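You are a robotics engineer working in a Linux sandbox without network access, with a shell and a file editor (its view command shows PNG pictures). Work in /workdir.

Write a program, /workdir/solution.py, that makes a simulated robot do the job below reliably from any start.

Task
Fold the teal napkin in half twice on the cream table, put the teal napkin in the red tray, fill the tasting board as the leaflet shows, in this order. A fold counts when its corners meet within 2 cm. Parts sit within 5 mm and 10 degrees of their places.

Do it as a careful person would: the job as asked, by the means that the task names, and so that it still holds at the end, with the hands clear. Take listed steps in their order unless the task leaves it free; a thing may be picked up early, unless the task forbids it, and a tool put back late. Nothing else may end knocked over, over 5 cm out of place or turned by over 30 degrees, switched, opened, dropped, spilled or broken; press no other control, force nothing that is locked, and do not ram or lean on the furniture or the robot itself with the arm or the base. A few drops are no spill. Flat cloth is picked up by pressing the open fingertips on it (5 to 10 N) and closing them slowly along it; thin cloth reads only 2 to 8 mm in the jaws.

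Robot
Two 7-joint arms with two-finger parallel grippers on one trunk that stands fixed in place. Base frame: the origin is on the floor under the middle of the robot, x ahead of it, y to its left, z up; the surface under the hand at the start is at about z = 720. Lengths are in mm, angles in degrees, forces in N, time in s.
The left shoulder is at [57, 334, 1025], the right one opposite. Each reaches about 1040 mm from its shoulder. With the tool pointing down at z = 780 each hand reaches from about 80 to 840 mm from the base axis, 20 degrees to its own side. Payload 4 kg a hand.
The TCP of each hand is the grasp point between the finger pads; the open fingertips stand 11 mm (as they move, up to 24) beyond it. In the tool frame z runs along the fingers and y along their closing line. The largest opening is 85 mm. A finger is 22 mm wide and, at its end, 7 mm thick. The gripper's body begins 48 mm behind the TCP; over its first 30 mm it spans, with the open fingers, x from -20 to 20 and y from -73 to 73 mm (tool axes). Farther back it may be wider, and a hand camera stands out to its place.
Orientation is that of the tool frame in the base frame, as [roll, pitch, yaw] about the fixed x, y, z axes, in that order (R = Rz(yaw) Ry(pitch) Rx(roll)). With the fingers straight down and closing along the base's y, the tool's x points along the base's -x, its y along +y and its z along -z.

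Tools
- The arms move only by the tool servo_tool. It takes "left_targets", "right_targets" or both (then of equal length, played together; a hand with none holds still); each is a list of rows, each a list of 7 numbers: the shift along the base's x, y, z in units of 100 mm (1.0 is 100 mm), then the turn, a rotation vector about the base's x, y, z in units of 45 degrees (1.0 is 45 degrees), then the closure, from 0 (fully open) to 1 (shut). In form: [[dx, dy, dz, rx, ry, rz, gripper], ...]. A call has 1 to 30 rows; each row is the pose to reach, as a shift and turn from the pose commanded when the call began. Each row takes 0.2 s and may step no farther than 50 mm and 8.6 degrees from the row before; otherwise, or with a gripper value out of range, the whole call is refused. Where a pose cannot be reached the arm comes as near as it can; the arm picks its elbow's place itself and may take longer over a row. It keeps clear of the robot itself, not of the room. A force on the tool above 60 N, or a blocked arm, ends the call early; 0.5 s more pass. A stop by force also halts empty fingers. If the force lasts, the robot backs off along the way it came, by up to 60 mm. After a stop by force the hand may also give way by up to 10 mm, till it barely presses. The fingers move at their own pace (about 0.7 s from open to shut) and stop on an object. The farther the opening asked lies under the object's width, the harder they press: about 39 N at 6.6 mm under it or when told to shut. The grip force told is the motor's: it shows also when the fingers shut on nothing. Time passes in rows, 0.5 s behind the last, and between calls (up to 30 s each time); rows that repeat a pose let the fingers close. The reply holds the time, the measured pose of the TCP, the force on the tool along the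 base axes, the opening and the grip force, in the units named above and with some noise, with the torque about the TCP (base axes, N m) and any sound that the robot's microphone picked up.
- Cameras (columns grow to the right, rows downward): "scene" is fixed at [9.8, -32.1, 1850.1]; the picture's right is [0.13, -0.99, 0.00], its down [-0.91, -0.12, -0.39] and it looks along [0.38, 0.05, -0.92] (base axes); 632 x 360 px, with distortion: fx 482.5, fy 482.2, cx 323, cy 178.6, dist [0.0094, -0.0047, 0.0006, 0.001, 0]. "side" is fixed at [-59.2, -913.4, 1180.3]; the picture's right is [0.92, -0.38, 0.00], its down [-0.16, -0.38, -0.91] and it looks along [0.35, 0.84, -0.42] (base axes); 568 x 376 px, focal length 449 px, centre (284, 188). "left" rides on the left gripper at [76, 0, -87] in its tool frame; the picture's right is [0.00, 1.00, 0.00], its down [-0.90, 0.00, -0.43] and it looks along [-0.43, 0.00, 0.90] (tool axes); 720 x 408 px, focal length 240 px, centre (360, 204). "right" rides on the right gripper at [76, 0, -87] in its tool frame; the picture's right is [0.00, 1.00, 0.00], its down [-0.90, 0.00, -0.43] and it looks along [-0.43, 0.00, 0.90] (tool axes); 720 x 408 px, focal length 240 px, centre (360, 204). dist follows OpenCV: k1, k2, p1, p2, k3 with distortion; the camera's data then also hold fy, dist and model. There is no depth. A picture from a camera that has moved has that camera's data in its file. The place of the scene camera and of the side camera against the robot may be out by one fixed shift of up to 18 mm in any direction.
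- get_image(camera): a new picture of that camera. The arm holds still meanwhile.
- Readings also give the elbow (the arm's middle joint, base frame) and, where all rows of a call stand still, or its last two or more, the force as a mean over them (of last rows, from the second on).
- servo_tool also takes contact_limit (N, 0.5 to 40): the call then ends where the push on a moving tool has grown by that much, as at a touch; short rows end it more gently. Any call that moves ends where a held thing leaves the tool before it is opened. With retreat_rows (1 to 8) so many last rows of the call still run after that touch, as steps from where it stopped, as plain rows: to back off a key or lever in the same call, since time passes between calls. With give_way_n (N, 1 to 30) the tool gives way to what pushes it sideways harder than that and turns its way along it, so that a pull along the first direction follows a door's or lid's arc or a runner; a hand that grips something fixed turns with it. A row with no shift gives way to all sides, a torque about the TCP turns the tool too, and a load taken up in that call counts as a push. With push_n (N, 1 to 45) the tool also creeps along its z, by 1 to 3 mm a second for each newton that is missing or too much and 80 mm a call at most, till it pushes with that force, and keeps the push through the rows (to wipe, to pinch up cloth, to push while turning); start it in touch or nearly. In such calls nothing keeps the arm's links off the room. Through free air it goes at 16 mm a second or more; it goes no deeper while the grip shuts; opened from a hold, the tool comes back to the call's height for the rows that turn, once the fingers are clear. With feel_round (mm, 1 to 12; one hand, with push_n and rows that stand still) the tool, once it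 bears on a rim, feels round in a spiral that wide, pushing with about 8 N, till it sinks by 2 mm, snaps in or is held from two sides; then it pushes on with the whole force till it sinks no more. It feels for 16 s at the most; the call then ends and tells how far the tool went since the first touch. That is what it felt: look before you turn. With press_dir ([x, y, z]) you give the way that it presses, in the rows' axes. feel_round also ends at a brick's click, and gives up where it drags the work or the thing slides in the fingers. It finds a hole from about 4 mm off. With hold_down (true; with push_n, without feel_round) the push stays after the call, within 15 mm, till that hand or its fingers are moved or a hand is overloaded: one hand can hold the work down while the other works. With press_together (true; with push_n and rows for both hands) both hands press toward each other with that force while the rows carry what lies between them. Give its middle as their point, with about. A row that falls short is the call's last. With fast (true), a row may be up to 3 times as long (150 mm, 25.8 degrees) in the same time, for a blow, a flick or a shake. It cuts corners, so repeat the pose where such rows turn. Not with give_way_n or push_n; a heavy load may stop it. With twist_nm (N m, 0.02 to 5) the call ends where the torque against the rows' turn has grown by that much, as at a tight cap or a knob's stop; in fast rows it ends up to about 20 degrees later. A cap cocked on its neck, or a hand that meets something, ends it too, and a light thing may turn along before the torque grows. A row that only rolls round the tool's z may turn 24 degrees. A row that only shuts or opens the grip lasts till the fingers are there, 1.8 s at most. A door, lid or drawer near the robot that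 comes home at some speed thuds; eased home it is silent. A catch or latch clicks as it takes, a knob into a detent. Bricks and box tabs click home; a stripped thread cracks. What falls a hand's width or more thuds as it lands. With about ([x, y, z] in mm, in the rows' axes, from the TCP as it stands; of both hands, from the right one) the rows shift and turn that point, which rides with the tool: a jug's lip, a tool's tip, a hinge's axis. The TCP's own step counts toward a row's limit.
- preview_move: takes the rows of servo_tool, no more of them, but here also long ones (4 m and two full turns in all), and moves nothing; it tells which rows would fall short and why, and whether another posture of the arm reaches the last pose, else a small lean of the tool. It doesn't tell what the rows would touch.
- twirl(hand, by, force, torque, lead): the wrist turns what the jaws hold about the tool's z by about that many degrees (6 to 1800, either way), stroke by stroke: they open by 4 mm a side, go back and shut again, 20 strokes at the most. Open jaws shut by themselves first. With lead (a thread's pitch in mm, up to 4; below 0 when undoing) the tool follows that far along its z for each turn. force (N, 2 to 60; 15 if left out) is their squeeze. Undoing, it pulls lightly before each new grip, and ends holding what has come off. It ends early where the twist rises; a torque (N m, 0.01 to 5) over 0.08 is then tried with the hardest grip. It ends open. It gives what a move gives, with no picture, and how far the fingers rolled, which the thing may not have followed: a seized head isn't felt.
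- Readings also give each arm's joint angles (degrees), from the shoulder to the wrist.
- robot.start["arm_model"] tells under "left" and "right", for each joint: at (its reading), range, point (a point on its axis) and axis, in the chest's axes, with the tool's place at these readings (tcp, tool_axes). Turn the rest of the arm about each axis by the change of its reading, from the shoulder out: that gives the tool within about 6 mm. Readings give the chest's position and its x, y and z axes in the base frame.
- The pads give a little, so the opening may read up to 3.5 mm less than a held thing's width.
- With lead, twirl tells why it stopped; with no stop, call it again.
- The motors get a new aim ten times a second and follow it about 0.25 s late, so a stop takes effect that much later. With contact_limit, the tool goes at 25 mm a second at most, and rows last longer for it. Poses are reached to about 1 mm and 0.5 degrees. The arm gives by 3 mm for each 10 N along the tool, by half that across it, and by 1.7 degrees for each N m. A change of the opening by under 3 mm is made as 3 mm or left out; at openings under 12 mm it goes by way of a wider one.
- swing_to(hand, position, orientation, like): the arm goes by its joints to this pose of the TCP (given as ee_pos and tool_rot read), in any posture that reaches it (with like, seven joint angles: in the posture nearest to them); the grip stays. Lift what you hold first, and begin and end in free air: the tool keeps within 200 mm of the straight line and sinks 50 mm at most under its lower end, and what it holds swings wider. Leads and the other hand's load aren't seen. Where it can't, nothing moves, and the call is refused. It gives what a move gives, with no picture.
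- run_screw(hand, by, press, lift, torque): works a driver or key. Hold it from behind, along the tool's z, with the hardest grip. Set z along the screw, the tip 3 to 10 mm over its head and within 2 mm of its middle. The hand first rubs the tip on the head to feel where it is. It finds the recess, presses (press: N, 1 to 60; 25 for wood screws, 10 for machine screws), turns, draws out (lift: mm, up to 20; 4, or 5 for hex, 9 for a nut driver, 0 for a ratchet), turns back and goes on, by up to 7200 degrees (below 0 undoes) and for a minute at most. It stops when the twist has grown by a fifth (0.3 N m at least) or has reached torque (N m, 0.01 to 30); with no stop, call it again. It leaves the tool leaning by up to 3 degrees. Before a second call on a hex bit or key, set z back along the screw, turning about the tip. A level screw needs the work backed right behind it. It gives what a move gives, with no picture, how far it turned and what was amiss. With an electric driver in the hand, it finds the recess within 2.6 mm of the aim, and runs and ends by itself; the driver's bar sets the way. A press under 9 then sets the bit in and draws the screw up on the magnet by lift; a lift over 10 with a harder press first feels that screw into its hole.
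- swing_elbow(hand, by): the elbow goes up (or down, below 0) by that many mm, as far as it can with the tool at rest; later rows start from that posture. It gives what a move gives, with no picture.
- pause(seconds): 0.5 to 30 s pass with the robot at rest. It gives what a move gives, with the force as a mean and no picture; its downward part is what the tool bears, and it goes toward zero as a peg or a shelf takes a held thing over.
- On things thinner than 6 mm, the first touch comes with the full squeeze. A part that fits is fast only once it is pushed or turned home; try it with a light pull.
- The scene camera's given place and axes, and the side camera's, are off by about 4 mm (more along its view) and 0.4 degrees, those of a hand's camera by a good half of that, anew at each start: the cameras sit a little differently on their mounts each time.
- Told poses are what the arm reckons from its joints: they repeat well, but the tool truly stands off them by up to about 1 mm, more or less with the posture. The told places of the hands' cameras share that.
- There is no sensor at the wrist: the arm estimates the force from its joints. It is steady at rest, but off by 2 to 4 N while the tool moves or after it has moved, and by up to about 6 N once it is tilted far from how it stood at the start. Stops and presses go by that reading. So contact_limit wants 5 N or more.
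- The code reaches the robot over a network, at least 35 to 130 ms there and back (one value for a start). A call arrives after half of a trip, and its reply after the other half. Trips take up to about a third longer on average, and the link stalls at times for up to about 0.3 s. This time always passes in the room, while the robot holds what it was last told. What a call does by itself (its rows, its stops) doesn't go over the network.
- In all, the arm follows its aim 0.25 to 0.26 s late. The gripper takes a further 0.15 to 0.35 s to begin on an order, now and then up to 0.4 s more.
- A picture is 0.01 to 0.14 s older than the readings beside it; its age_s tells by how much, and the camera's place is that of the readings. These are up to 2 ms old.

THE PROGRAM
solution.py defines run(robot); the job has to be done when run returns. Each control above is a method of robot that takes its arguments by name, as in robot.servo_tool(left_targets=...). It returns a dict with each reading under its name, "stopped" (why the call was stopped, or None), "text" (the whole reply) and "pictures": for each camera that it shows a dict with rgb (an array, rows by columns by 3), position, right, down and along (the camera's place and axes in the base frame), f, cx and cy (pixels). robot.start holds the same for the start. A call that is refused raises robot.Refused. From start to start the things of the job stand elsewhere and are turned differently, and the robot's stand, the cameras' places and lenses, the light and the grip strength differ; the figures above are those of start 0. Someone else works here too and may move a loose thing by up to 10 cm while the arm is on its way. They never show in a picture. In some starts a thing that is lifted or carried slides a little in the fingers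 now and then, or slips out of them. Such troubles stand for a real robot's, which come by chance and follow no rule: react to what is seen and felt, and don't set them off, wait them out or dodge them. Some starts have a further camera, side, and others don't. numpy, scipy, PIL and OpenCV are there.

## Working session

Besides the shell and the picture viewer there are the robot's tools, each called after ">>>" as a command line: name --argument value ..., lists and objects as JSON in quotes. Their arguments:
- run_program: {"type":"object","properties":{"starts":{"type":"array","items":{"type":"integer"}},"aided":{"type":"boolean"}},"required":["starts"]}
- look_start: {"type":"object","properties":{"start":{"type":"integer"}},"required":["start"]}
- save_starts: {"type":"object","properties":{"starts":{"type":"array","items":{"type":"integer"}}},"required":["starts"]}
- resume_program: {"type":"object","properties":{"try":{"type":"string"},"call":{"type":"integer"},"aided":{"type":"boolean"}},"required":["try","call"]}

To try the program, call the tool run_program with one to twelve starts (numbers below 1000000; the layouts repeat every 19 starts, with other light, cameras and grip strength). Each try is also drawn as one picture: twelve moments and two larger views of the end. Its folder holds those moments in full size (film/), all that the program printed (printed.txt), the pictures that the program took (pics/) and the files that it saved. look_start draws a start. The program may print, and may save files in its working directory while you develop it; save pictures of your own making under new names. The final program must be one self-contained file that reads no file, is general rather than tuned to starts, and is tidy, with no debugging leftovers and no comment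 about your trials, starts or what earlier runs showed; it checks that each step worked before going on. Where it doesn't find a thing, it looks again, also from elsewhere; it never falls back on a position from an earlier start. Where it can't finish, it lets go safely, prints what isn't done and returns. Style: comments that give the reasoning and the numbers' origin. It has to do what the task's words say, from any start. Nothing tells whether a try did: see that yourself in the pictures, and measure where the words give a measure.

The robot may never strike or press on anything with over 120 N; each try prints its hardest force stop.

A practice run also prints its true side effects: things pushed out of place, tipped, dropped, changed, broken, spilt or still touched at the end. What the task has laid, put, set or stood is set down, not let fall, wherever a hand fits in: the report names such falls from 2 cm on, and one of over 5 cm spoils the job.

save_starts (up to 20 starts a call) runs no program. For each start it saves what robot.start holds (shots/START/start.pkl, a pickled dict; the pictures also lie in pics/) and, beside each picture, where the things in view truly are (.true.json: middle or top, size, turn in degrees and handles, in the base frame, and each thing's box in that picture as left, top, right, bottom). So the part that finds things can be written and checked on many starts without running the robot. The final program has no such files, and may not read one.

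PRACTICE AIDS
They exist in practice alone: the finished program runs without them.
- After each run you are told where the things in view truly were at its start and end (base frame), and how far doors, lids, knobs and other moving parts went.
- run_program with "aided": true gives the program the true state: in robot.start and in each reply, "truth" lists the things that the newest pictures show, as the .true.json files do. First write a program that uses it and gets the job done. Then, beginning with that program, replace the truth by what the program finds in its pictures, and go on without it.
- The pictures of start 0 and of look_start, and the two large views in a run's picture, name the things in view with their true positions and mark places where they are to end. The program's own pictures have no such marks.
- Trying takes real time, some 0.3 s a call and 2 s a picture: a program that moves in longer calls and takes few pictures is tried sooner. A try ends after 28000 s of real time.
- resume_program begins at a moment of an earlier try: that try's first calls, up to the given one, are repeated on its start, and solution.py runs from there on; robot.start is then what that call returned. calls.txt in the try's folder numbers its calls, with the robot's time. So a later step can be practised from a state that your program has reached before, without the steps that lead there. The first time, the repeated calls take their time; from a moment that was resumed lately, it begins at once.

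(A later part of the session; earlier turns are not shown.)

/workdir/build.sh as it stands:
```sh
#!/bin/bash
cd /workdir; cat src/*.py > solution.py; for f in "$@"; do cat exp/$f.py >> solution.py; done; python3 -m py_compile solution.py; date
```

```bash
cd /workdir; cat src/f_napkin.py
```

```text
class Napkin(Cloth):
    """Spreads the napkin, folds it twice and lays it in the tray."""

    def __init__(self, job, tray, centre):
        super().__init__(job, centre)
        self.tray = tray
        self.spine = None   # once it is folded twice: the direction from its middle to the last fold
        self.spot = None    # the square of free table on which it is to lie flat
        self.tail = None    # a corner that is known to be a true one
        self.stacked = False   # whether other corners lie under that one
        self.tried = []     # places in the heap that were no good to start from
        self.handled = 0    # how often it has been trailed

    def choose_spot(self):
        """Chooses the square nearest to the robot's middle that leaves room for the hands beside the board and rack.

        The tray and the tasters can be moved out of its way; it gives way to the tasters where that costs little.
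        """
        x, rim = max(self.room.near_edge + SIDE / 2 + 20, 450.0), np.linspace(-1, 1, 15) * SIDE / 2

        def leftmost(without, room):
            for y in np.arange(-20.0, -400, -5):
                hem = np.stack([x + rim, np.full(len(rim), y + SIDE / 2)], 1)
                if all(self.room.gap(hem - [0, inside], without).min() > room for inside in (0, 70, 140)):
                    break
            return y

        y, generous = leftmost(FLAVOURS + ("tray",), 55), leftmost(("tray",), 55)
        self.spot = Box((x, generous if generous > max(y - 70, -190) else y), 0, (SIDE, SIDE), 0)
        dbg.log('spot', self.spot.centre)  #D

    def work_area(self):
        """The spot and the strip between it and the table's near edge."""
        strip = self.spot.centre[0] - SIDE / 2 - self.room.near_edge
        return Box(self.spot.centre - [strip / 2, 0], 0, (SIDE + strip, SIDE), 0)

    # ---- spreading

    def look_left(self, over, height=340.0):
        return Outline(self.job.view("left", over, height, 180), self.room)

    def fan_out(self):
        """Trails the napkin from the right hand, so that the corner farthest from it lies free at the tail."""
        spot, length = self.spot, np.sqrt(2) * SIDE - 15 - self.grip["right"][0]
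        tail = np.array([445.0, spot.centre[1] + 75])   # no farther out, or the left hand could not reach it
        end = self.held_at("right", at(tail - [0, length + 10], TABLE + 55), 90)
        self.trail({"right": end}, -spot.axes[1], self.over_table(length, length, 55))
        outline = self.look_left(tail - [0, 80])
        dbg.cloth('fan', outline, self.tips("right"))  #D
        return outline

    def take_hem(self, tail):
        """Pinches a hem of the tail's corner; gives the span of cloth between the hands, and that hem's skew to it."""
        # The far hem is the better one: the larger flap then comes to lie on top.
        k = max((0, 1), key=lambda k: min(tail.lengths[k], 100) + 15 * np.sign(tail.legs[k][0] - tail.legs[1 - k][0]))
        inward = perp(tail.legs[k]) * np.sign(perp(tail.legs[k]) @ tail.inward)
        along = np.clip(tail.lengths[k] - 25, 50, 110)
        pose = self.pinch_pose("left", tail.p + along * tail.legs[k] + HEM_DEPTH * inward, bearing(inward))
        self.job.travel("left", pose.shifted(60 * UP))
        self.pinch_at("left", pose, bearing(inward))
        # What the fingers cover and gather does not count.
        inset = self.grip["right"][0] / np.sqrt(2)
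        span = np.hypot(SIDE - along - PINCH_OPENING / 2 - inset, SIDE - HEM_DEPTH - 11 - inset) - 8
        dbg.log('  hem', k, np.round(tail.lengths), 'span', round(span))  #D
        return span, 30 * np.sign(perp(self.tips("right")[:2] - pose.p[:2]) @ inward)

    def tent(self, tail):
        """Trails the napkin from the right hand's corner and from the tail; it falls into two flaps, each with a corner.

        Held by a hem of the tail, the flaps are unequal, and the larger one's corner stands out as a single layer.
        But a sharp tail is folded along its diagonal, with its two hems on each other, and is held by its tip.
        """
        if 65 < tail.angle < 115 and max(tail.lengths) > 75:
            (span, skew), flap = self.take_hem(tail), 0.78 * SIDE
        else:
            self.take_corner("left", tail, HEAP_CORNER)
            span = min(norm(self.tips("left") - self.tips("right")) + 12, np.sqrt(2) * SIDE - self.grip["left"][0] - self.grip["right"][0])
            skew, flap = 0, 0.73 * SIDE
            dbg.log('  tip span', round(span))  #D
        left = np.array([self.room.near_edge + 330, self.spot.centre[1] + 115 + 25 * (not skew)])
        right = left - [0, span]
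        self.trail({"left": self.held_at("left", at(left, self.floor(left) + 12), -90 + skew),
                    "right": self.held_at("right", at(right, self.floor(right) + 12), 90 + 7 * bool(skew))},
                   heading(0), self.over_edge(flap, left[0], 18))
        self.let_go({"left": 15 * heading(0)})
        outline = self.look_left(left - [110, 0.4 * span])
        dbg.cloth('tent', outline, self.tips("right"))  #D
        return outline

    def open_out(self, corner):
        """Starts from one corner, lays a neighbour of it open, and trails the napkin flat by two corners."""
        single, self.stacked = self.stacked, False
        self.take_corner("right", corner, HEAP_CORNER, single=single)
        outline, held = self.fan_out(), self.tips("right")
        tail = max(outline.corners, key=lambda c: norm(c.p - held[:2]), default=None)
        if tail is None:
            raise Setback("the napkin did not trail out")
        self.tail = tail   # whatever the hand holds, what hung lowest is a corner
        if norm(at(tail.p, TABLE) - held) < 1.1 * SIDE:
            raise Setback("the first grip was not on a corner")
        outline, held = self.tent(tail), self.tips("right")
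        tail = self.tail = max(outline.corners, key=lambda c: norm(c.p - held[:2]), default=tail)
        found = [c for c in outline.corners if 0.68 * SIDE < norm(at(c.p, TABLE) - held) < 1.05 * SIDE
                 and abs(c.angle - 88) < 24 and c.misses(held) < 28 and min(c.lengths) > 20]
        if not found:
            raise Setback("no second corner shows")
        corner = min(found, key=lambda c: abs(c.angle - 90) + c.misses(held) - 0.3 * min(*c.lengths, 50))
        sign = np.sign(perp(corner.p - held[:2]) @ corner.inward)
        # A tail that lies clean belongs to a large flap underneath, whose face is not the one that the hand holds.
        if self.hem_faults(tail, corner) < 25 and min(tail.lengths) > 45:
            self.let_go({"right": 20 * heading(-90)})
            self.lay_flat(tail, corner, sign)
        else:
            away = self.arms.pose("right").but(lean=30 * heading(90))   # takes that forearm out of the left hand's way
            self.carry({"right": self.job.in_reach("right", away.but(p=held - TIP * away.axes[:, 2]))})
            self.take_corner("left", corner, FREE_CORNER, 90 - bearing(corner.p - held[:2]), single=True)
            self.lay_flat(None, None, sign)

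    def lay_flat(self, left, right, sign):
        """Takes the two ends of a hem and trails the napkin onto the spot: away from the robot if sign is 1."""
        ends = {}
        if left:
            turn = wrap(90 - bearing(left.p - right.p))
            self.job.travel("left", self.job.camera_over("left", left.p + [0, 60], 300, 180))
            self.take_corner("right", right, turn=turn)
            self.take_corner("left", left, turn=turn)
        self.tail = None
        dbg.log('  flat', bool(left), sign)  #D
        for hand, side in zip(HANDS, (1, -1)):
            # Each ridge shortens the hem between the hands by about a sixth of the opening that gathered it.
            (depth, opening), outward = self.grip[hand], np.array([sign, side])
            end = self.spot.place(outward * (SIDE / 2 - depth / np.sqrt(2) - np.array([0, opening / 6])))
            ends[hand] = self.held_at(hand, at(end, TABLE + 10), bearing(-outward))
        length = SIDE - 22
        course = self.over_edge(length, end[0], 10) if sign > 0 else self.over_table(length, length, 10)
        self.trail(ends, sign * self.spot.axes[0], course)
        dbg.truth('trailed', 'scene')  #D
        for hand, pose in ends.items():
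            self.iron(hand, pose.shifted(-8 * UP))

    @staticmethod
    def hem_faults(a, b):
        """How far, in degrees and millimetres, two corners are from being the ends of one open hem."""
        length = norm(a.p - b.p)
        return abs(a.angle - 90) + abs(b.angle - 90) + a.misses(b.p) + b.misses(a.p) + a.blunt + b.blunt + max(abs(length - SIDE + 5) - 10, 0)

    def neighbours(self, outline):
        """The two corners that are most surely the ends of one hem, as `lay_flat` takes them; or None."""
        pairs = []
        for a in outline.corners:
            for b in outline.corners:
                way = a.p - b.p
                if way[1] > -60 and self.hem_faults(a, b) < 60:
                    short = sum(max(60 - length, 0) for length in a.lengths + b.lengths)
                    sign = np.sign(perp(way) @ (outline.centre - a.p))
                    cost = self.hem_faults(a, b) + 0.3 * short + 0.2 * abs(wrap(bearing(way) - 90)) - 15 * sign
                    pairs.append((cost, a, b, sign))
        return min(pairs, key=lambda pair: pair[0])[1:] if pairs and outline.area > 0.55 * SIDE ** 2 else None

    def first_corner(self, outline):
        """A true corner is sharp, has straight legs and stands far out of the heap."""
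        usual = 75 if outline.area < 0.3 * SIDE ** 2 else 88   # in a heap the corners are arched and look sharper

        def merit(c):
            again = any(norm(c.p - place) < 25 for place in self.tried)
            return min(*c.lengths, 40) + norm(c.p - outline.centre) - abs(c.angle - usual) - 2 * c.blunt + 0.4 * c.p[1] - 200 * again

        corner = max(outline.corners, key=merit, default=None)
        if corner is None:
            corner = Corner(outline.points[np.argmax(outline.points[:, 1])], (heading(-45), heading(-135)), (0, 0))
        self.tried.append(corner.p)
        return corner

    def spread(self):
        """Works until the napkin lies flat; gives its corners."""
        smoothed, deadline = 0, self.arms.reply["clock"] + 1200   # time for about ten fresh starts
        while self.arms.reply["clock"] < deadline:
            outline = self.look()
            corners = outline.square()
            dbg.limit()  #D
            try:
                if self.tray.keep_clear(self.work_area(), outline):
                    continue
                if corners and smoothed < 3 and self.smooth(corners, smoothed):
                    smoothed += 1
                    continue
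                # The more it has been handled, the more creases there are that nothing will take out.
                flaw = 6 + self.handled
                if corners and all(a.blunt < flaw and norm(a.p - b.p) > SIDE - 13 - flaw for a, b in zip(corners, corners[1:] + corners[:1])):
                    return corners
                pair, smoothed, self.handled = self.neighbours(outline), 0, self.handled + 1
                tail, self.tail = self.tail and outline.corner_like(self.tail, 50), None
                if pair:
                    self.lay_flat(*pair)
                else:
                    self.open_out(tail or self.first_corner(outline))
            except Setback as why:
                dbg.log('SETBACK', why)  #D
                self.put_down(self.spot.place((0, 0) if self.holds("left") else (140, -130)))   # the tail is to stay uncovered
        raise GiveUp("the napkin would not lie flat")

    def smooth(self, corners, again):
        """Flattens creased and curled corners and stretches the shorter diagonal; tells whether there was need.

        Wrinkles along one diagonal shorten the other, and no folds can bring the corners of a rhombus together.
        """
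        faulty = [(hand, c) for hand, c in zip(("right", "right", "left", "left"), corners) if c.angle < 80 or c.blunt > 4.5 + again]
        for hand, corner in faulty:
            dbg.log('  smooth', hand, round(corner.angle), round(corner.blunt, 1))  #D
            if corner.blunt > 7.5 and again != 1:
                self.iron_corner(hand, corner, False)
            elif corner.blunt > 4.5:
                self.uncurl(hand, corner)
            else:
                self.iron_corner(hand, corner, True)
        shorter, longer = sorted([[("right", corners[0].p), ("left", corners[2].p)], [("left", corners[3].p), ("right", corners[1].p)]],
                                 key=lambda pair: norm(pair[0][1] - pair[1][1]))
        (holder, near), (puller, far) = shorter
        way, short = unit(far - near), max(norm(longer[0][1] - longer[1][1]), np.sqrt(2) * SIDE - 8) - norm(far - near)
        rhombus = short > 9 + 4 * again
        if rhombus:
            for hand, place in ((holder, near + 45 * way), (puller, far - 45 * way)):
                pose = self.pinch_pose(hand, place, bearing(way), 30.0)
                self.job.travel(hand, pose.shifted(30 * UP))
                now = self.touch(hand, pose)
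                if hand == holder:
                    self.press({hand: [now] * 2}, hold_down=True)
            pull = at((short + 12) * way, 0)
            self.press({puller: [now.shifted(pull * part) for part in (0, 0.25, 0.5, 0.75, 1, 1, 1)]})
            dbg.truth('pulled', 'scene')  #D
            self.press({puller: [now.shifted(pull * part) for part in (0.8, 0.6, 0.5)]})
            self.arms.move({hand: self.arms.pose(hand).shifted(40 * UP) for hand in HANDS}, step=20)
        return rhombus or bool(faulty)

    # ---- folding

    def fold(self, stretch, end):
        """Lifts the fold's line so that both halves hang alike, and draws them over the table's near edge up to x = end.

        Stretched between the hands, the halves cannot hang askew; drawn over the edge, neither lags behind the other.
        """
        arms, edge = self.arms, self.room.near_edge
        dbg.truth('pinched', 'right')  #D
        taken, left, right = {hand: arms.pose(hand) for hand in HANDS}, self.tips("left"), self.tips("right")
        middle, half, turn = (left + right) / 2, (norm((left - right)[:2]) + stretch) / 2, 90 - bearing(left - right)
        length = (SIDE - FOLD_OPENING) / 2 + 4

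        def station(x, height, pitch=30, part=1.0):
            """Both hands' poses. Their fingers point back, as far as reach allows, the way that the cloth will trail."""
            for pitch in sorted(range(0, 46, 3), key=lambda other: abs(other - pitch)):
                poses = {}
                for hand, side in zip(HANDS, (1, -1)):
                    pose = taken[hand].turned(turn * part)
                    pose.lean = pose.lean * [1 - part, 1] - pitch * heading(0)
                    tips = at([x, middle[1]] + side * half * heading(90 - turn * (1 - part)), TABLE + 2 + height)
                    poses[hand] = pose.but(p=tips - TIP * pose.axes[:, 2])
                if all(arms.reaches(hand, pose) for hand, pose in poses.items()):
                    break
            return poses

        def through(stations, **options):
            self.carry({hand: [poses[hand] for poses in stations] for hand in HANDS}, **options)

        # The hems go down in the gap between the table and the robot's stand, which may be only 50 mm wide, and they
        # splay by 20 mm each way. So they pass the stand's top on the table's side, and the table's on the stand's side.
        dip = max(edge - 45, (edge + STAND[0]) / 2 + 12)
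        through([station(middle[0], 35, 0, 0), station(middle[0], 65, 0, 0)], step=20)
        dbg.log('  lifted', dbg.ws())  #D
        through([station(middle[0], length + 45, 0, 0), station(edge + 70, length + 45), station(dip + 15, length + 45)], step=20, rest=3)
        dbg.truth('hang', 'right'); dbg.log('  ', dbg.ws())  #D
        through([station(dip + x, length + z) for x, z in ((15, 8), (-25, 6), (-25, -12), (0, -20))], step=10)
        through([station(dip, 20)], step=16, rest=2)
        dbg.truth('dipped', 'right')  #D
        through([station(edge + 30, 20), station(edge + 110, 18), station(edge + 190, 14), station(end, 14)], step=14)
        dbg.truth('dragged', 'right')  #D
        self.lay_over(dict.fromkeys(HANDS, heading(0)))
        arms.move({hand: arms.pose(hand).shifted([-28, 90 * side, 60]).but(lean=(0, 0)) for hand, side in zip(HANDS, (1, -1))}, step=25)
        self.centre = np.array([end - SIDE / 4, middle[1]])

    def pitched(self, hand, like, tips, way, pitch):
        """The pose `like` with its fingertips at `tips`, pointing back against `way` by `pitch` or as reach allows."""
        for pitch in sorted(range(-21, 46, 3), key=lambda other: abs(other - pitch)):
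            pose = like.but(lean=(like.lean @ perp(way)) * perp(way) - pitch * way)
            pose.p = tips - TIP * pose.axes[:, 2]
            if self.arms.reaches(hand, pose):
                break
        return pose

    def lay_over(self, ways):
        """Lets go of a fold and rises slantwise along the way that it was drawn, so that its ridge falls forwards."""
        # Jaws that stayed weak hold a wad, which swells and needs more room to come free.
        now = {hand: self.arms.pose(hand).but(opening=20.0 if self.arms.squeeze(hand) > 9 else 36.0) for hand in ways}
        self.arms.move(now, rest=2)
        self.arms.move({hand: [now[hand].shifted(at(15 * way, 40)), now[hand].shifted(at(18 * way, 80))] for hand, way in ways.items()}, step=16)

    def score(self, corners):
        """Marks the second fold's line in the near and far hems, so that both layers will rise there and nowhere else.

        The far hem will lie face down, so it needs a furrow: that is what two ridges side by side leave between them.
        """
        near, far = (corners[0].p + corners[3].p) / 2, (corners[1].p + corners[2].p) / 2
        way = unit(far - near)
        for place in [far - HEM_DEPTH * way + side * 20 * perp(way) for side in (1, -1)] + [near + HEM_DEPTH * way]:
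            pose = self.pinch_pose("right", place, bearing(way))
            self.job.travel("right", pose.shifted(30 * UP))
            now = self.touch("right", pose)
            self.press({"right": [now.but(opening=pose.opening * part) for part in (1, 0.85, 0.7, 0.5, 0.3, 0.15, 0, 0)]})
            dbg.log('  score', dbg.ws()); dbg.truth('scored', 'right')  #D
            now = self.arms.pose("right")
            self.press({"right": [now.but(opening=pose.opening * part) for part in (0.2, 0.4, 0.6, 0.8, 1, 1.2, 1.2)]})
            self.job.go({"right": self.arms.pose("right").shifted(30 * UP)}, step=15)
            dbg.truth('ironed', 'right')  #D

    def first_fold(self, corners):
        right, left = (corners[0].p + corners[1].p) / 2, (corners[2].p + corners[3].p) / 2
        across, grips = unit(left - right), {}
        for hand, hem, side in (("right", right, -1), ("left", left, 1)):
            grips[hand] = self.pinch_pose(hand, hem - side * HEM_DEPTH * across, bearing(across), FOLD_OPENING)
            self.job.travel(hand, grips[hand].shifted(50 * UP))
        self.pinch_layers(grips, 1)
        self.fold(8, self.spot.centre[0] + SIDE / 4)

    def oblong(self, height=400.0, yaw=-90.0):
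        """The rectangle round the folded napkin, its first axis the longer."""
        outline = self.look(height, yaw, TABLE + 4)
        box = outline.rectangle()
        if box.size[0] < box.size[1]:
            box = Box(box.centre, box.yaw + 90, box.size[::-1], 0)
        return box, outline

    def dab(self, places, yaw, opening):
        """Presses the cloth flat at some places, with the fingertips coming down to 1 mm above the table."""
        yaw = self.arms.allowed_yaw("right", np.mean(places, axis=0), yaw, 180)
        poses = [self.job.leaning("right", at(place, TABLE + 1), tip_reach(opening), yaw, opening, level=True) for place in places]
        self.job.travel("right", poses[0].shifted(35 * UP))
        for pose in poses:
            self.job.go({"right": [pose.shifted(35 * UP), pose.shifted(8 * UP), pose, pose, pose, pose.shifted(35 * UP)]})

    def slide(self, box, centre, turn):
        """Presses the wide-open fingertips on the folded napkin, which then slides and turns with them as a whole."""
        yaw = self.arms.allowed_yaw("right", box.centre, box.yaw + 90, 180, -140 - turn / 2)
        pose = Pose(at(box.centre, TABLE + tip_reach(FULL_OPEN) + 3), yaw)
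        self.job.travel("right", pose.shifted(16 * UP))
        now = self.touch("right", pose)
        self.arms.move({"right": now.but(p=at(centre, now.p[2]), yaw=now.yaw + turn)}, step=20, push_n=5, press_dir=[0, 0, -1])
        self.job.go({"right": self.arms.pose("right").shifted(60 * UP)})
        self.centre = centre

    def turn_lengthwise(self):
        box, outline = self.oblong(yaw=-180)
        out = box.axes[1] * np.sign(box.axes[1][0])
        self.check_fold("first", box, outline, (SIDE + 14, SIDE / 2 + 12))
        # Once the fold's loop is creased it can no longer roll; tips that have been pinched before may still be curled.
        self.dab([box.centre + (box.size[1] / 2 - 9) * out + along * SIDE * perp(out) for along in (-1 / 3, 0, 1 / 3)], box.yaw + 90, 45.0)
        tips = [outline.corner_near(box.centre - SIDE / 4 * out + side * SIDE / 2 * perp(out), 35) for side in (1, -1)]
        if any(tips):
            self.dab([tip.p + 7 * tip.inward for tip in tips if tip], box.yaw + 90, 0.0)
        dbg.truth('creased', 'scene')  #D
        # The hands can only work side by side, so the long way must lie along x; the first fold's loop goes to the left.
        self.slide(box, self.spot.centre, wrap(-box.yaw, 180) % 180)

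    def second_fold(self):
        box, outline = self.oblong()
        box.yaw = wrap(box.yaw, 180)
        near, far = (getattr(outline.corner_near(p, 35), "p", p) for p in box.corners()[:2])
        way = unit(far - near)
        across, middle = perp(way), (near + far) / 2 + SIDE / 4 * perp(way)

        def grip(side, depth, lean):
            """The hands work close together, so their cameras face outwards and they lean away from each other."""
            place = outline.edge_towards(middle, side * across) - side * depth * across
            pose = Pose(at(place, TABLE + 11 * np.sin(np.radians(lean))), bearing(way) + side * 270, -lean * side * across, FOLD_OPENING)
            return pose.but(p=pose.p - tip_reach(FOLD_OPENING) * pose.axes[:, 2])

        left, right = grip(1, 21, 21), grip(-1, 19, 6)
        for hand, pose, side in (("right", right, -1), ("left", left, 1)):
            self.job.travel(hand, pose.shifted(at(100 * side * across, 150)))
            self.job.go({hand: pose.shifted(40 * UP)})
        self.pinch_layers({"left": left, "right": right}, 2)
        dbg.truth('stage', 'left')  #D
        self.fold(5, max(self.room.near_edge + 191, 480))
        self.spine = heading(0)

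    def check_fold(self, which, box, outline, limits):
        """Layers that are out of line stand out of the pile: corners 20 mm apart make it at least 10 mm too large."""
        dbg.log('  CHECK', which, box.size.round(1))  #D
        if np.any(box.size > limits):
            # The open corners trail at the near right; the uppermost of them undoes the folds when it is lifted.
            self.tail, self.stacked = min(outline.corners, key=lambda c: c.p.sum(), default=None), True
            self.tried.clear()
            raise Setback(f"the corners of the {which} fold do not meet")

    def fold_twice(self):
        def action():
            corners = self.spread()
            dbg.log('FLAT', self.arms.reply['clock'], dbg.now())  #D
            self.score(corners)
            self.first_fold(self.spread())
            self.turn_lengthwise()
            self.second_fold()
            box, outline = self.folded()
            self.check_fold("second", box, outline, SIDE / 2 + 10.5)
            self.dab([box.place([box.size[0] / 2 - 9, y]) for y in (40, -40)], box.yaw, 45.0)

        try:
            self.job.retry(action, lambda: self.put_down(self.spot.centre), 4)
        finally:
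            self.put_down(self.spot.centre)

    # ---- tray

    def folded(self, height=330.0):
        """The rectangle round the twice folded napkin, its first axis towards the last fold."""
        outline = self.look(height, z=TABLE + 6)
        box = outline.rectangle()
        turns = round(wrap(bearing(self.spine) - box.yaw) / 90)
        box = Box(box.centre, box.yaw + 90 * turns, box.size[::-1] if turns % 2 else box.size, 0)
        self.spine = box.axes[0]
        return box, outline

    def into_tray(self):
        """Draws the napkin over the tray's corner by its own middle, where all layers are one. It never hangs."""
        tray = self.tray.look()
        box, outline = self.folded()
        aside, back, reach = 45, 318, 112

        def trouble(way):
            stage = tray.centre - back * way
            tight = max(self.room.table.distance(stage) + 110, 0) + max(125 - self.room.gap(stage, ["tray"]), 0)
            tight += norm(self.arms.overreach("right", Pose(at(stage, TABLE + 15), 0)))
            return norm(stage - box.centre) + 10 * tight + 0.3 * abs(wrap(bearing(way) - box.yaw - aside))

        way = min((heading(tray.yaw + aside + 90 * k) for k in range(4)), key=trouble)
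        stage = tray.centre - back * way
        for _ in range(3):
            turn = wrap(bearing(way) - box.yaw - aside)
            if abs(turn) < 12 and abs((stage - box.centre) @ perp(way)) < 25 and -15 < (stage - box.centre) @ way < 80:
                break
            self.slide(box, stage, turn)
            self.spine = heading(bearing(way) - aside)
            box, outline = self.folded()
            dbg.truth('staged'); dbg.log('  turn', round(turn), 'left', round(wrap(bearing(way) - box.yaw - aside)), (stage - box.centre).round())  #D
        out = heading(box.yaw + aside)
        tip = outline.edge_towards(box.centre, out)
        # One finger stands on the layers and the other on the table behind the corner, which it pushes up between the pads.
        ridge = 34.0
        place = tip + (7 - ridge) / 2 * out
        pose = self.pinch_pose("right", place, bearing(out) + 90, ridge + 7)
        pose.lean -= 2 * out
        self.job.travel("right", pose.shifted(60 * UP))
        if not self.pinch("right", pose, bearing(-out), 4, 5.0):
            raise Setback("the fingers shut on no cloth")
        dbg.truth('spine', 'right')  #D
        # The fingertips pass 20 mm over the rim, and go on as they sink to the tray's floor, to keep the cloth taut.
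        end, taken = tray.centre + (reach - ridge) * way, self.arms.pose("right").turned(wrap(bearing(way) - bearing(out)))
        high, pitch = TABLE + 38, 30
        course = [(at(place + 8 * out, high), pitch / 3), (at(end - 110 * way, high), pitch), (at(end - 30 * way, high - 8), pitch), (at(end, TABLE + 16), pitch)]
        poses = [self.pitched("right", taken, point, way, pitch) for point, pitch in course]
        self.tray.touched = True
        self.carry({"right": poses[:2]}, step=14)
        dbg.truth('half', 'right')  #D
        self.carry({"right": poses[2:]}, step=14)
        dbg.truth('drawn', 'right')  #D
        self.lay_over({"right": way})
        self.centre, self.spine = tray.centre, heading(bearing(way) - aside)
        for attempt in range(4):
            tray, (box, outline) = self.tray.look(), self.folded()
            off = tray.centre - box.centre
            if np.abs(tray.local(box.centre)).max() > 65:
                raise Setback("the napkin was left behind")
            if np.abs(tray.local(outline.points)).max() < 110 + 2 * attempt:   # the rim's outer edge is at 114
                return
            if attempt < 3:
                # The tray is light and goes part of the way with it.
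                dbg.log('  nudge', tray.local(box.centre).round(), round(wrap(tray.yaw - box.yaw, 90)))  #D
                self.tray.touched = True
                self.slide(box, tray.centre + 0.5 * bool(attempt) * off, wrap(tray.yaw - box.yaw, 90))
        raise GiveUp("the napkin lies on the tray's rim")
```

```bash
cd /workdir; cat src/e_cloth.py src/f_tray.py
```

```text
class Cloth:
    """Looks at the napkin, pinches it, and trails it over the table."""

    def __init__(self, job, centre):
        self.job, self.arms, self.room = job, job.arms, job.room
        self.centre = centre   # where the napkin was last seen or laid
        self.body = {}         # for each grip: the bearing in which the cloth leaves it, less the hand's yaw
        self.grip = {}         # for each grip on a corner: its depth and opening

    def outline(self, hand, z=TABLE + 1):
        return Outline(self.arms.picture(hand), self.room, z)

    def look(self, height=480.0, yaw=-90.0, z=TABLE + 1):
        """The whole outline, from the right hand's camera."""
        self.job.park("left")
        for attempt in range(4):
            outline = Outline(self.job.view("right", self.centre, height + 50 * attempt, yaw), self.room, z)
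            if outline.area:
                moved, self.centre = norm(outline.centre - self.centre), outline.centre
                if outline.whole and (moved < 60 or attempt):
                    break
        if not outline.area:
            raise GiveUp("the napkin is not to be seen")
        dbg.cloth('look', outline)  #D
        return outline

    def pinch_pose(self, hand, xy, ridge, opening=PINCH_OPENING, turn=0.0):
        """The hand's pose for a ridge at xy along the bearing `ridge`, with room to turn by `turn` afterwards.

        It leans, about the closing line, only where it could not reach or would come too near to something.
        """
        options = []
        for half in (0, 180):
            yaw = self.arms.allowed_yaw(hand, xy, ridge + half)
            strain = max(abs(yaw + t - self.arms.middle_yaw(hand, xy)) for t in (0, turn))
            for lean in range(-36, 37, 3):
                pose = Pose(at(xy, TABLE + 11 * np.sin(np.radians(abs(lean)))), yaw, lean * heading(yaw), opening)
                pose.p -= tip_reach(opening) * pose.axes[:, 2]
                if self.arms.reaches(hand, pose) and self.job.gap(hand, pose) > 2:
                    cost = max(strain - 120, 0) + 3 * max(12 - self.job.gap(hand, pose), 0) + abs(lean)
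                    options.append((cost + 0.03 * abs(yaw - self.arms.yaw[hand]), pose))
        if not options:
            raise Setback("no hand can get at the napkin there")
        return min(options, key=lambda option: option[0])[1]

    def touch(self, hand, pose):
        """Sets the fingertips down on the cloth; gives the pose in which they bear on it."""
        self.job.go({hand: pose.shifted(9 * UP)}, step=30)
        self.arms.move({hand: pose.shifted(-8 * UP)}, step=4, contact_limit=5)
        return self.arms.pose(hand)

    def press(self, rows, force=PINCH_FORCE, **options):
        self.arms.play(rows, push_n=force, press_dir=[0, 0, -1], **options)

    def tighten(self, hands, layers, force=PINCH_FORCE):
        """Jaws that have stopped on a wad stay weak; it unrolls when they ease off and shut again."""
        arms = self.arms
        for ease in (6, 10, 14):
            loose = [hand for hand in hands if arms.width(hand) > 2 * LAYER * layers + 1.2 or arms.squeeze(hand) < 12]
            if loose:
                dbg.log('    wad', dbg.ws())  #D
                self.press({hand: [arms.pose(hand).but(opening=o) for o in (arms.width(hand) + ease, 0)] for hand in loose}, force)
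                dbg.log('    again', dbg.ws())  #D

    def pinch(self, hand, pose, body, layers=2, force=PINCH_FORCE):
        """Presses the open fingertips on the cloth and shuts them slowly along it; tells whether they hold a ridge."""
        now = self.touch(hand, pose)
        self.press({hand: [now.but(opening=pose.opening * part) for part in (1, 0.85, 0.7, 0.5, 0.3, 0.15, 0, 0)]}, force)
        self.tighten([hand], layers, force)
        self.job.go({hand: self.arms.pose(hand).shifted(6 * UP)}, step=3)
        self.body[hand] = body - pose.yaw
        dbg.log('  pinch', hand, now.p, round(now.yaw), now.lean.round(), 'op', pose.opening, 'w', self.arms.width(hand), self.arms.squeeze(hand))  #D
        if 1.3 < self.arms.width(hand) < 12:   # two layers read 1.5 to 2 mm; less is only a fringe, much more is not cloth
            return True
        self.job.go({hand: [self.arms.pose(hand).but(opening=pose.opening), pose.shifted(40 * UP)]}, step=15)
        return False

    def pinch_at(self, hand, pose, body):
        """Pinches at a place on a hem, a little deeper in and wider each time that it fails."""
        for attempt in range(3):
            if self.pinch(hand, pose.shifted(at(3 * attempt * heading(body), 0)).but(opening=pose.opening + 5 * attempt), body):
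                return
        raise Setback("the fingers shut on no cloth")

    def pinch_layers(self, grips, layers):
        """Pinches one or two flat layers with both hands at once, which raises one straight ridge between them.

        If a hand lacks a layer, the ridge is ironed out and taken anew, with more room between that hand's fingers;
        if it is crumpled, with less.
        """
        arms, least = self.arms, {1: 1.6, 2: 2.95}[layers]   # a ridge of one layer reads 2.3 to 2.8 mm, one of two 3 to 4.3
        for attempt in range(4):
            self.job.go({hand: [pose.shifted(9 * UP), pose.shifted(3 * UP)] for hand, pose in grips.items()}, step=30)
            self.press({hand: [arms.pose(hand).but(opening=pose.opening * min(part, 1)) for part in np.linspace(4 / 3, 0, 13)]
                        for hand, pose in grips.items()})
            dbg.log('  pinched', dbg.ws())  #D
            self.tighten(HANDS, layers)
            # The pads give by 0.02 mm for each newton.
            thick = {hand: arms.width(hand) + 0.02 * arms.squeeze(hand) for hand in HANDS}
            change = {hand: 4 * (thick[hand] < least) - 5 * (thick[hand] > least + 3.5 and attempt < 2) for hand in HANDS}
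            if not any(change.values()):
                return
            self.press({hand: [arms.pose(hand).but(opening=o) for o in np.linspace(12, pose.opening - 2, 5)] for hand, pose in grips.items()})
            self.job.go({hand: arms.pose(hand).shifted(14 * UP) for hand in HANDS})
            grips = {hand: pose.but(opening=pose.opening + change[hand]) for hand, pose in grips.items()}
        raise Setback("the fingers do not get all layers of the napkin")

    def take_corner(self, hand, corner, grip=FREE_CORNER, turn=0.0, single=False):
        """Finds a corner again from close by and pinches a ridge along its bisector, which leaves no crease in a hem.

        With `single` it wants the upper layer alone: the less room between the fingers, the fewer layers rise.
        """
        depth, opening = grip
        for attempt in range(3):
            pose = self.pinch_pose(hand, corner.p + depth * corner.inward, bearing(corner.inward), opening, turn)
            self.job.travel(hand, pose.shifted(100 * UP))
            corner = (self.outline(hand).corner_like(corner, 70)
                      or Outline(self.job.view(hand, corner.p, 270, pose.yaw), self.room).corner_like(corner, 115))
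            if corner is None:
                raise Setback("the napkin's corner is no longer where it was")
            body, self.grip[hand] = bearing(corner.inward), (depth, opening)
            pose = self.pinch_pose(hand, corner.p + depth * corner.inward, body, opening, turn)
            if norm((pose.p - self.arms.pose(hand).p)[:2]) > 35 or abs(pose.yaw - self.arms.yaw[hand]) > 40:
                self.job.travel(hand, pose.shifted(70 * UP))
            if not self.pinch(hand, pose, body):
                depth, opening = depth + 12, opening + 10
            elif single and attempt < 2 and self.arms.width(hand) > 2 * LAYER + 0.85:
                self.iron(hand, pose, opening + 4)
                depth, opening = max(depth - 8, 16), opening - 8
            else:
                return
        raise Setback("the fingers shut on no cloth")

    def iron(self, hand, pose, opening=PINCH_OPENING + 14):
        """A pinch in reverse: opening under pressure, the fingertips draw a ridge or a crease flat."""
        now = self.touch(hand, pose.but(opening=0.0))
        self.press({hand: [now.but(opening=opening * part) for part in (0, 0.2, 0.4, 0.6, 0.8, 1, 1, 1)]})
        now = self.arms.pose(hand)
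        self.job.go({hand: [now.shifted(10 * UP), now.shifted(50 * UP)]}, step=14)

    def iron_corner(self, hand, corner, across):
        """Irons a corner across its bisector, which takes out a ridge, or along it, which turns a dog's ear back."""
        depth, opening = (30, PINCH_OPENING + 14) if across else (2 * corner.blunt + 14, 4 * corner.blunt + 24)
        pose = self.pinch_pose(hand, corner.p + depth * corner.inward, bearing(corner.inward) + 90 * (not across))
        self.job.travel(hand, pose.but(opening=0.0).shifted(35 * UP))
        self.iron(hand, pose, min(opening, FULL_OPEN))

    def uncurl(self, hand, corner):
        """Strokes a curled tip outwards and presses it flat; it is met near its end, or the whole cloth would slide."""
        pose = self.pinch_pose(hand, corner.p + 7 * corner.inward, bearing(corner.inward) + 90, 0.0)
        self.job.travel(hand, pose.shifted(at(30 * corner.inward, 40)))
        self.job.go({hand: [pose.shifted(at(30 * corner.inward, 10)), pose.shifted(at(9 * corner.inward, 8))]}, step=12)
        self.arms.move({hand: [pose.shifted(2 * UP), pose.shifted(-8 * UP)]}, step=4, contact_limit=5)
        self.job.go({hand: pose.shifted(40 * UP)}, step=20)

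    def holds(self, hand):
        """Empty jaws shut to nothing."""
        return self.arms.opening[hand] < 1 and self.arms.width(hand) > 0.45

    def tips(self, hand):
        pose = self.arms.pose(hand)
        return pose.p + TIP * pose.axes[:, 2]

    def carry(self, ways, **options):
        stopped = self.arms.move(ways, **options)
        if stopped or not all(self.holds(hand) for hand in ways):
            raise Setback(stopped or "the napkin slipped from the fingers")

    def held_at(self, hand, point, body):
        """The pose with the fingertips at `point` and the cloth leaving them along the bearing `body`."""
        middle = self.arms.middle_yaw(hand, point)
        yaw = np.clip(self.arms.allowed_yaw(hand, point, body - self.body[hand]), middle - 155, middle + 155)
        return self.job.fingertips_at(hand, point, yaw, 0.0)

    def over_table(self, longest, shortest, low):
        """A course for `trail` that lays cloth of a length between the two given down on the table.

        The lower end first brushes the table over a shallow ramp, which turns it backwards; then the hands sink a
        little less than they advance, which keeps the cloth taut.
        """
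        run = 15 + 1.1 * (shortest - 46 - low)
        return [(run + 2 * (longest - shortest + 48), longest + 8), (run, shortest - 40), (15, low + 6), (0, low)]

    def over_edge(self, length, x, low):
        """A course for `trail` that dips the cloth beyond the table's near edge and draws it over that edge up to x.

        The table is too slippery to turn back a tip that touches down pointing forwards, but the edge always does.
        """
        edge = self.room.near_edge
        dip = x - max(edge - 40, (edge + STAND[0]) / 2)
        return [(dip, length + STAND[1] - TABLE + 20), (dip, length - 75), (x - edge - 45, 85), (15, low + 12), (0, low)]

    def trail(self, ends, way, course):
        """Lifts the napkin until it hangs free, then lays it down behind hands that go along `way`.

        `ends` holds each hand's last pose; `course` lists how far back from there, and how high, the fingertips are.
        """
        arms, hands = self.arms, list(ends)
        last = {hand: pose.p + TIP * pose.axes[:, 2] for hand, pose in ends.items()}

        def pose(hand, point, like):
            return self.job.in_reach(hand, like.but(p=point - TIP * like.axes[:, 2]))

        def on_course(hand, back, height):
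            return pose(hand, at(last[hand][:2] - back * way, max(TABLE + height, last[hand][2])), ends[hand].but(lean=upright[hand]))

        # Up over the cloth's own middle, so that it sweeps nothing; then across, two hands swinging round each other.
        upright = {hand: end.lean * (abs(unit(end.lean) @ way) < 0.5) for hand, end in ends.items()}
        now = {hand: self.tips(hand) for hand in hands}
        first = {hand: last[hand][:2] - course[0][0] * way for hand in hands}
        here, there = (np.mean([points[hand][:2] for hand in hands], axis=0) for points in (now, first))
        over, top = (here + self.centre) / 2, TABLE + course[0][1] + 20
        ways = {}
        for hand in hands:
            start, arm, final = arms.pose(hand), now[hand][:2] - here, first[hand] - there
            ways[hand] = [start.shifted(25 * UP), pose(hand, at(over + arm, max(top, now[hand][2] + 25)), start)]
            for t in (1 / 3, 2 / 3, 1):
                side = heading(bearing(arm) + t * wrap(bearing(final) - bearing(arm))) * (norm(arm) + t * (norm(final) - norm(arm)))
                like = start.towards(ends[hand].but(lean=upright[hand]), t)
                ways[hand].append(pose(hand, at(over + t * (there - over) + side, top), like))
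        self.carry({hand: poses[:1] for hand, poses in ways.items()}, step=10)
        self.carry({hand: poses[1:] for hand, poses in ways.items()}, step=30, rest=4)
        dbg.truth('hang', 'scene')  #D
        # Reach may ask for another lean halfway along a leg than at its ends.
        points = [np.array(a) + t * (np.array(b) - a) for a, b in zip(course, course[1:]) for t in (0, 0.5)]
        self.carry({hand: [on_course(hand, *point) for point in points] + [ends[hand]] for hand in hands}, step=22)
        self.centre = np.mean([point[:2] for point in last.values()], axis=0) - way * course[0][1] / 2

    def let_go(self, wipes):
        """Opens the fingers and wipes each pair away by its vector, which lays the ridge over instead of hooking it."""
        now = {hand: self.arms.pose(hand).but(opening=40.0) for hand in wipes}
        self.arms.move(now, rest=2)
        self.arms.move({hand: [pose.shifted(at(wipes[hand], 0)), pose.shifted(at(1.2 * wipes[hand], 70))]
                        for hand, pose in now.items()}, step=14)

    def floor(self, xy):
        """The lowest height at which opening fingertips stay clear of what stands at xy."""
        return max([TABLE + 6] + [TABLE + box.height + 8 for box in self.room.solids() + [self.room.things["tray"]]
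                                  if box.distance(np.array(xy[:2])) < 40])

    def put_down(self, over):
        """Lets go of whatever the hands still hold. If it hangs, they first lay it down by the place `over`.

        So they do if it lies across the tray's rim, on which it would catch and drag the tray along when it is taken up.
        """
        holding = [hand for hand in HANDS if self.holds(hand)]
        for hand in set(HANDS) - set(holding):
            if self.arms.opening[hand] < 30:
                self.let_go({hand: np.zeros(2)})
            self.job.park(hand)
        if holding:
            now = {hand: self.tips(hand) for hand in holding}
            if any(point[2] > TABLE + 50 or self.room.things["tray"].distance(point[:2]) < 15 for point in now.values()):
                shift, ways = over - np.mean(list(now.values()), axis=0)[:2], {}
                for hand, point in now.items():
                    end, top, yaw = point[:2] + shift, max(point[2] + 30, TABLE + 130), self.arms.pose(hand).yaw
                    ways[hand] = [self.job.fingertips_at(hand, p, yaw, 0.0)
                                  for p in (at(point, top), at(end, top), at(end, self.floor(end) + 25))]
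                self.arms.move(ways, step=25)
                self.centre = (self.centre + over) / 2
            self.let_go({hand: np.zeros(2) for hand in holding})


class Tray:
    """Slides the tray out of the napkin's way and back again, with the right hand."""

    def __init__(self, job, scout):
        self.job, self.arms, self.room, self.scout = job, job.arms, job.room, scout
        self.moved, self.turned = np.zeros(2), 0.0   # by the robot; what someone else does to it is not undone
        self.touched = False   # whether a hand or the napkin may have moved it since it was last seen

    def look(self):
        self.job.park("left")
        old = self.room.things["tray"]
        if not self.scout.spot("tray", [self.job.view("right", old.centre, 370, -90)], old.centre, 25, 8):
            self.scout.search("tray")
        new = self.room.things["tray"]
        if self.touched:
            self.moved, self.turned = self.moved + new.centre - old.centre, self.turned + new.yaw - old.yaw
        self.touched = False
        return new

    def slide(self, by, turn, napkin):
        """Shuts the fingers on the middle of a wall that is handy and far from the napkin, and draws the tray along."""
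        tray, options = self.room.things["tray"], []
        for k in range(4):
            out = heading(tray.yaw + 90 * k)
            place = tray.centre + 112 * out
            yaw = self.arms.allowed_yaw("right", place, bearing(out) + 90, 180, self.arms.middle_yaw("right", place) + 40)
            pose = self.job.fingertips_at("right", at(place, TABLE + 8), yaw, 30.0)
            end = pose.turned(turn).shifted(at(by + 112 * (heading(bearing(out) + turn) - out), 0))
            cost = 3 * norm(pose.lean) + max(190 - norm(place - napkin), 0) + 0.05 * norm(place - self.arms.SHOULDER["right"][:2])
            options.append((cost + 100 * (not self.arms.reaches("right", end)), pose, end))
        pose, end = min(options, key=lambda option: option[0])[1:]
        self.job.travel("right", pose.shifted(30 * UP))
        self.touched = True
        self.job.go({"right": pose}, step=6, contact_limit=10)
        self.job.go({"right": pose.but(opening=0.0)}, rest=3)
        self.arms.move({"right": end.but(opening=0.0)}, step=25)
        now = self.arms.pose("right").but(opening=30.0)
        self.arms.move({"right": now}, rest=2)
        tray.centre, tray.yaw, self.moved, self.turned = tray.centre + by, tray.yaw + turn, self.moved + by, self.turned + turn
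        self.job.go({"right": now.shifted(70 * UP)})

    def bring(self, need, napkin):
        """Slides the tray until the shift and the turn that `need` gives are small; tells whether it had to."""
        for attempt in range(4):
            self.look()
            by, turn = need()
            if norm(by) < 20 + 5 * attempt and abs(turn) < 12:
                return attempt > 0
            try:
                self.slide(by, turn, napkin)
            except Setback as why:
                dbg.log('SETBACK', why)  #D
                self.job.lift("right")
        raise GiveUp("the tray would not slide to its place")

    def put_back(self, napkin):
        self.bring(lambda: (-self.moved, -self.turned), napkin)

    def clear_away(self, area, napkin):
        """Takes a short shift that keeps the tray on the table, in easy reach, and 110 mm or at least 45 mm from an area."""
        def need():
            tray, shifts = self.room.things["tray"], lattice(np.arange(-250, 151, 10), np.arange(-450, 1, 10), [0])[:, :2]
            rim = tray.place(frames((230, 230), [0], 0, 9)[:, :2] * 1.02)
            rims, far = rim + shifts[:, None], np.maximum(tray.centre[0] + shifts[:, 0] - 570, 0)
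            overhang = np.maximum(self.room.table.distance(rims).max(1) - max(self.room.table.distance(rim).max(), -20), 0)
            gap = area.distance(rims).min(1)
            near = 4 * np.maximum(45 - gap, 0) + np.maximum(110 - gap, 0)
            return shifts[np.argmin(np.linalg.norm(shifts, axis=1) + 2 * (near + far) + 30 * overhang)], 0.0

        return self.bring(need, napkin)

    def keep_clear(self, area, outline):
        """Clears the tray away again if the picture of the napkin shows red in the area; tells whether it did."""
        places = area.place(lattice(*(np.arange(-half - 25, half + 26, 10) for half in area.size / 2), [0])[:, :2])
        red = outline.view.sample(np.column_stack([places, np.full(len(places), TABLE + 12)])[None], outline.view.shade("red"))
        slid = red.sum() > 8 and self.clear_away(area, outline.centre)
        self.touched |= self.room.things["tray"].distance(outline.points).min() < 0
        return slid
```

```bash
cd /workdir; ./build.sh common e16; cp -r src src_074
```

```text
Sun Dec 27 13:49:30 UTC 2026
```

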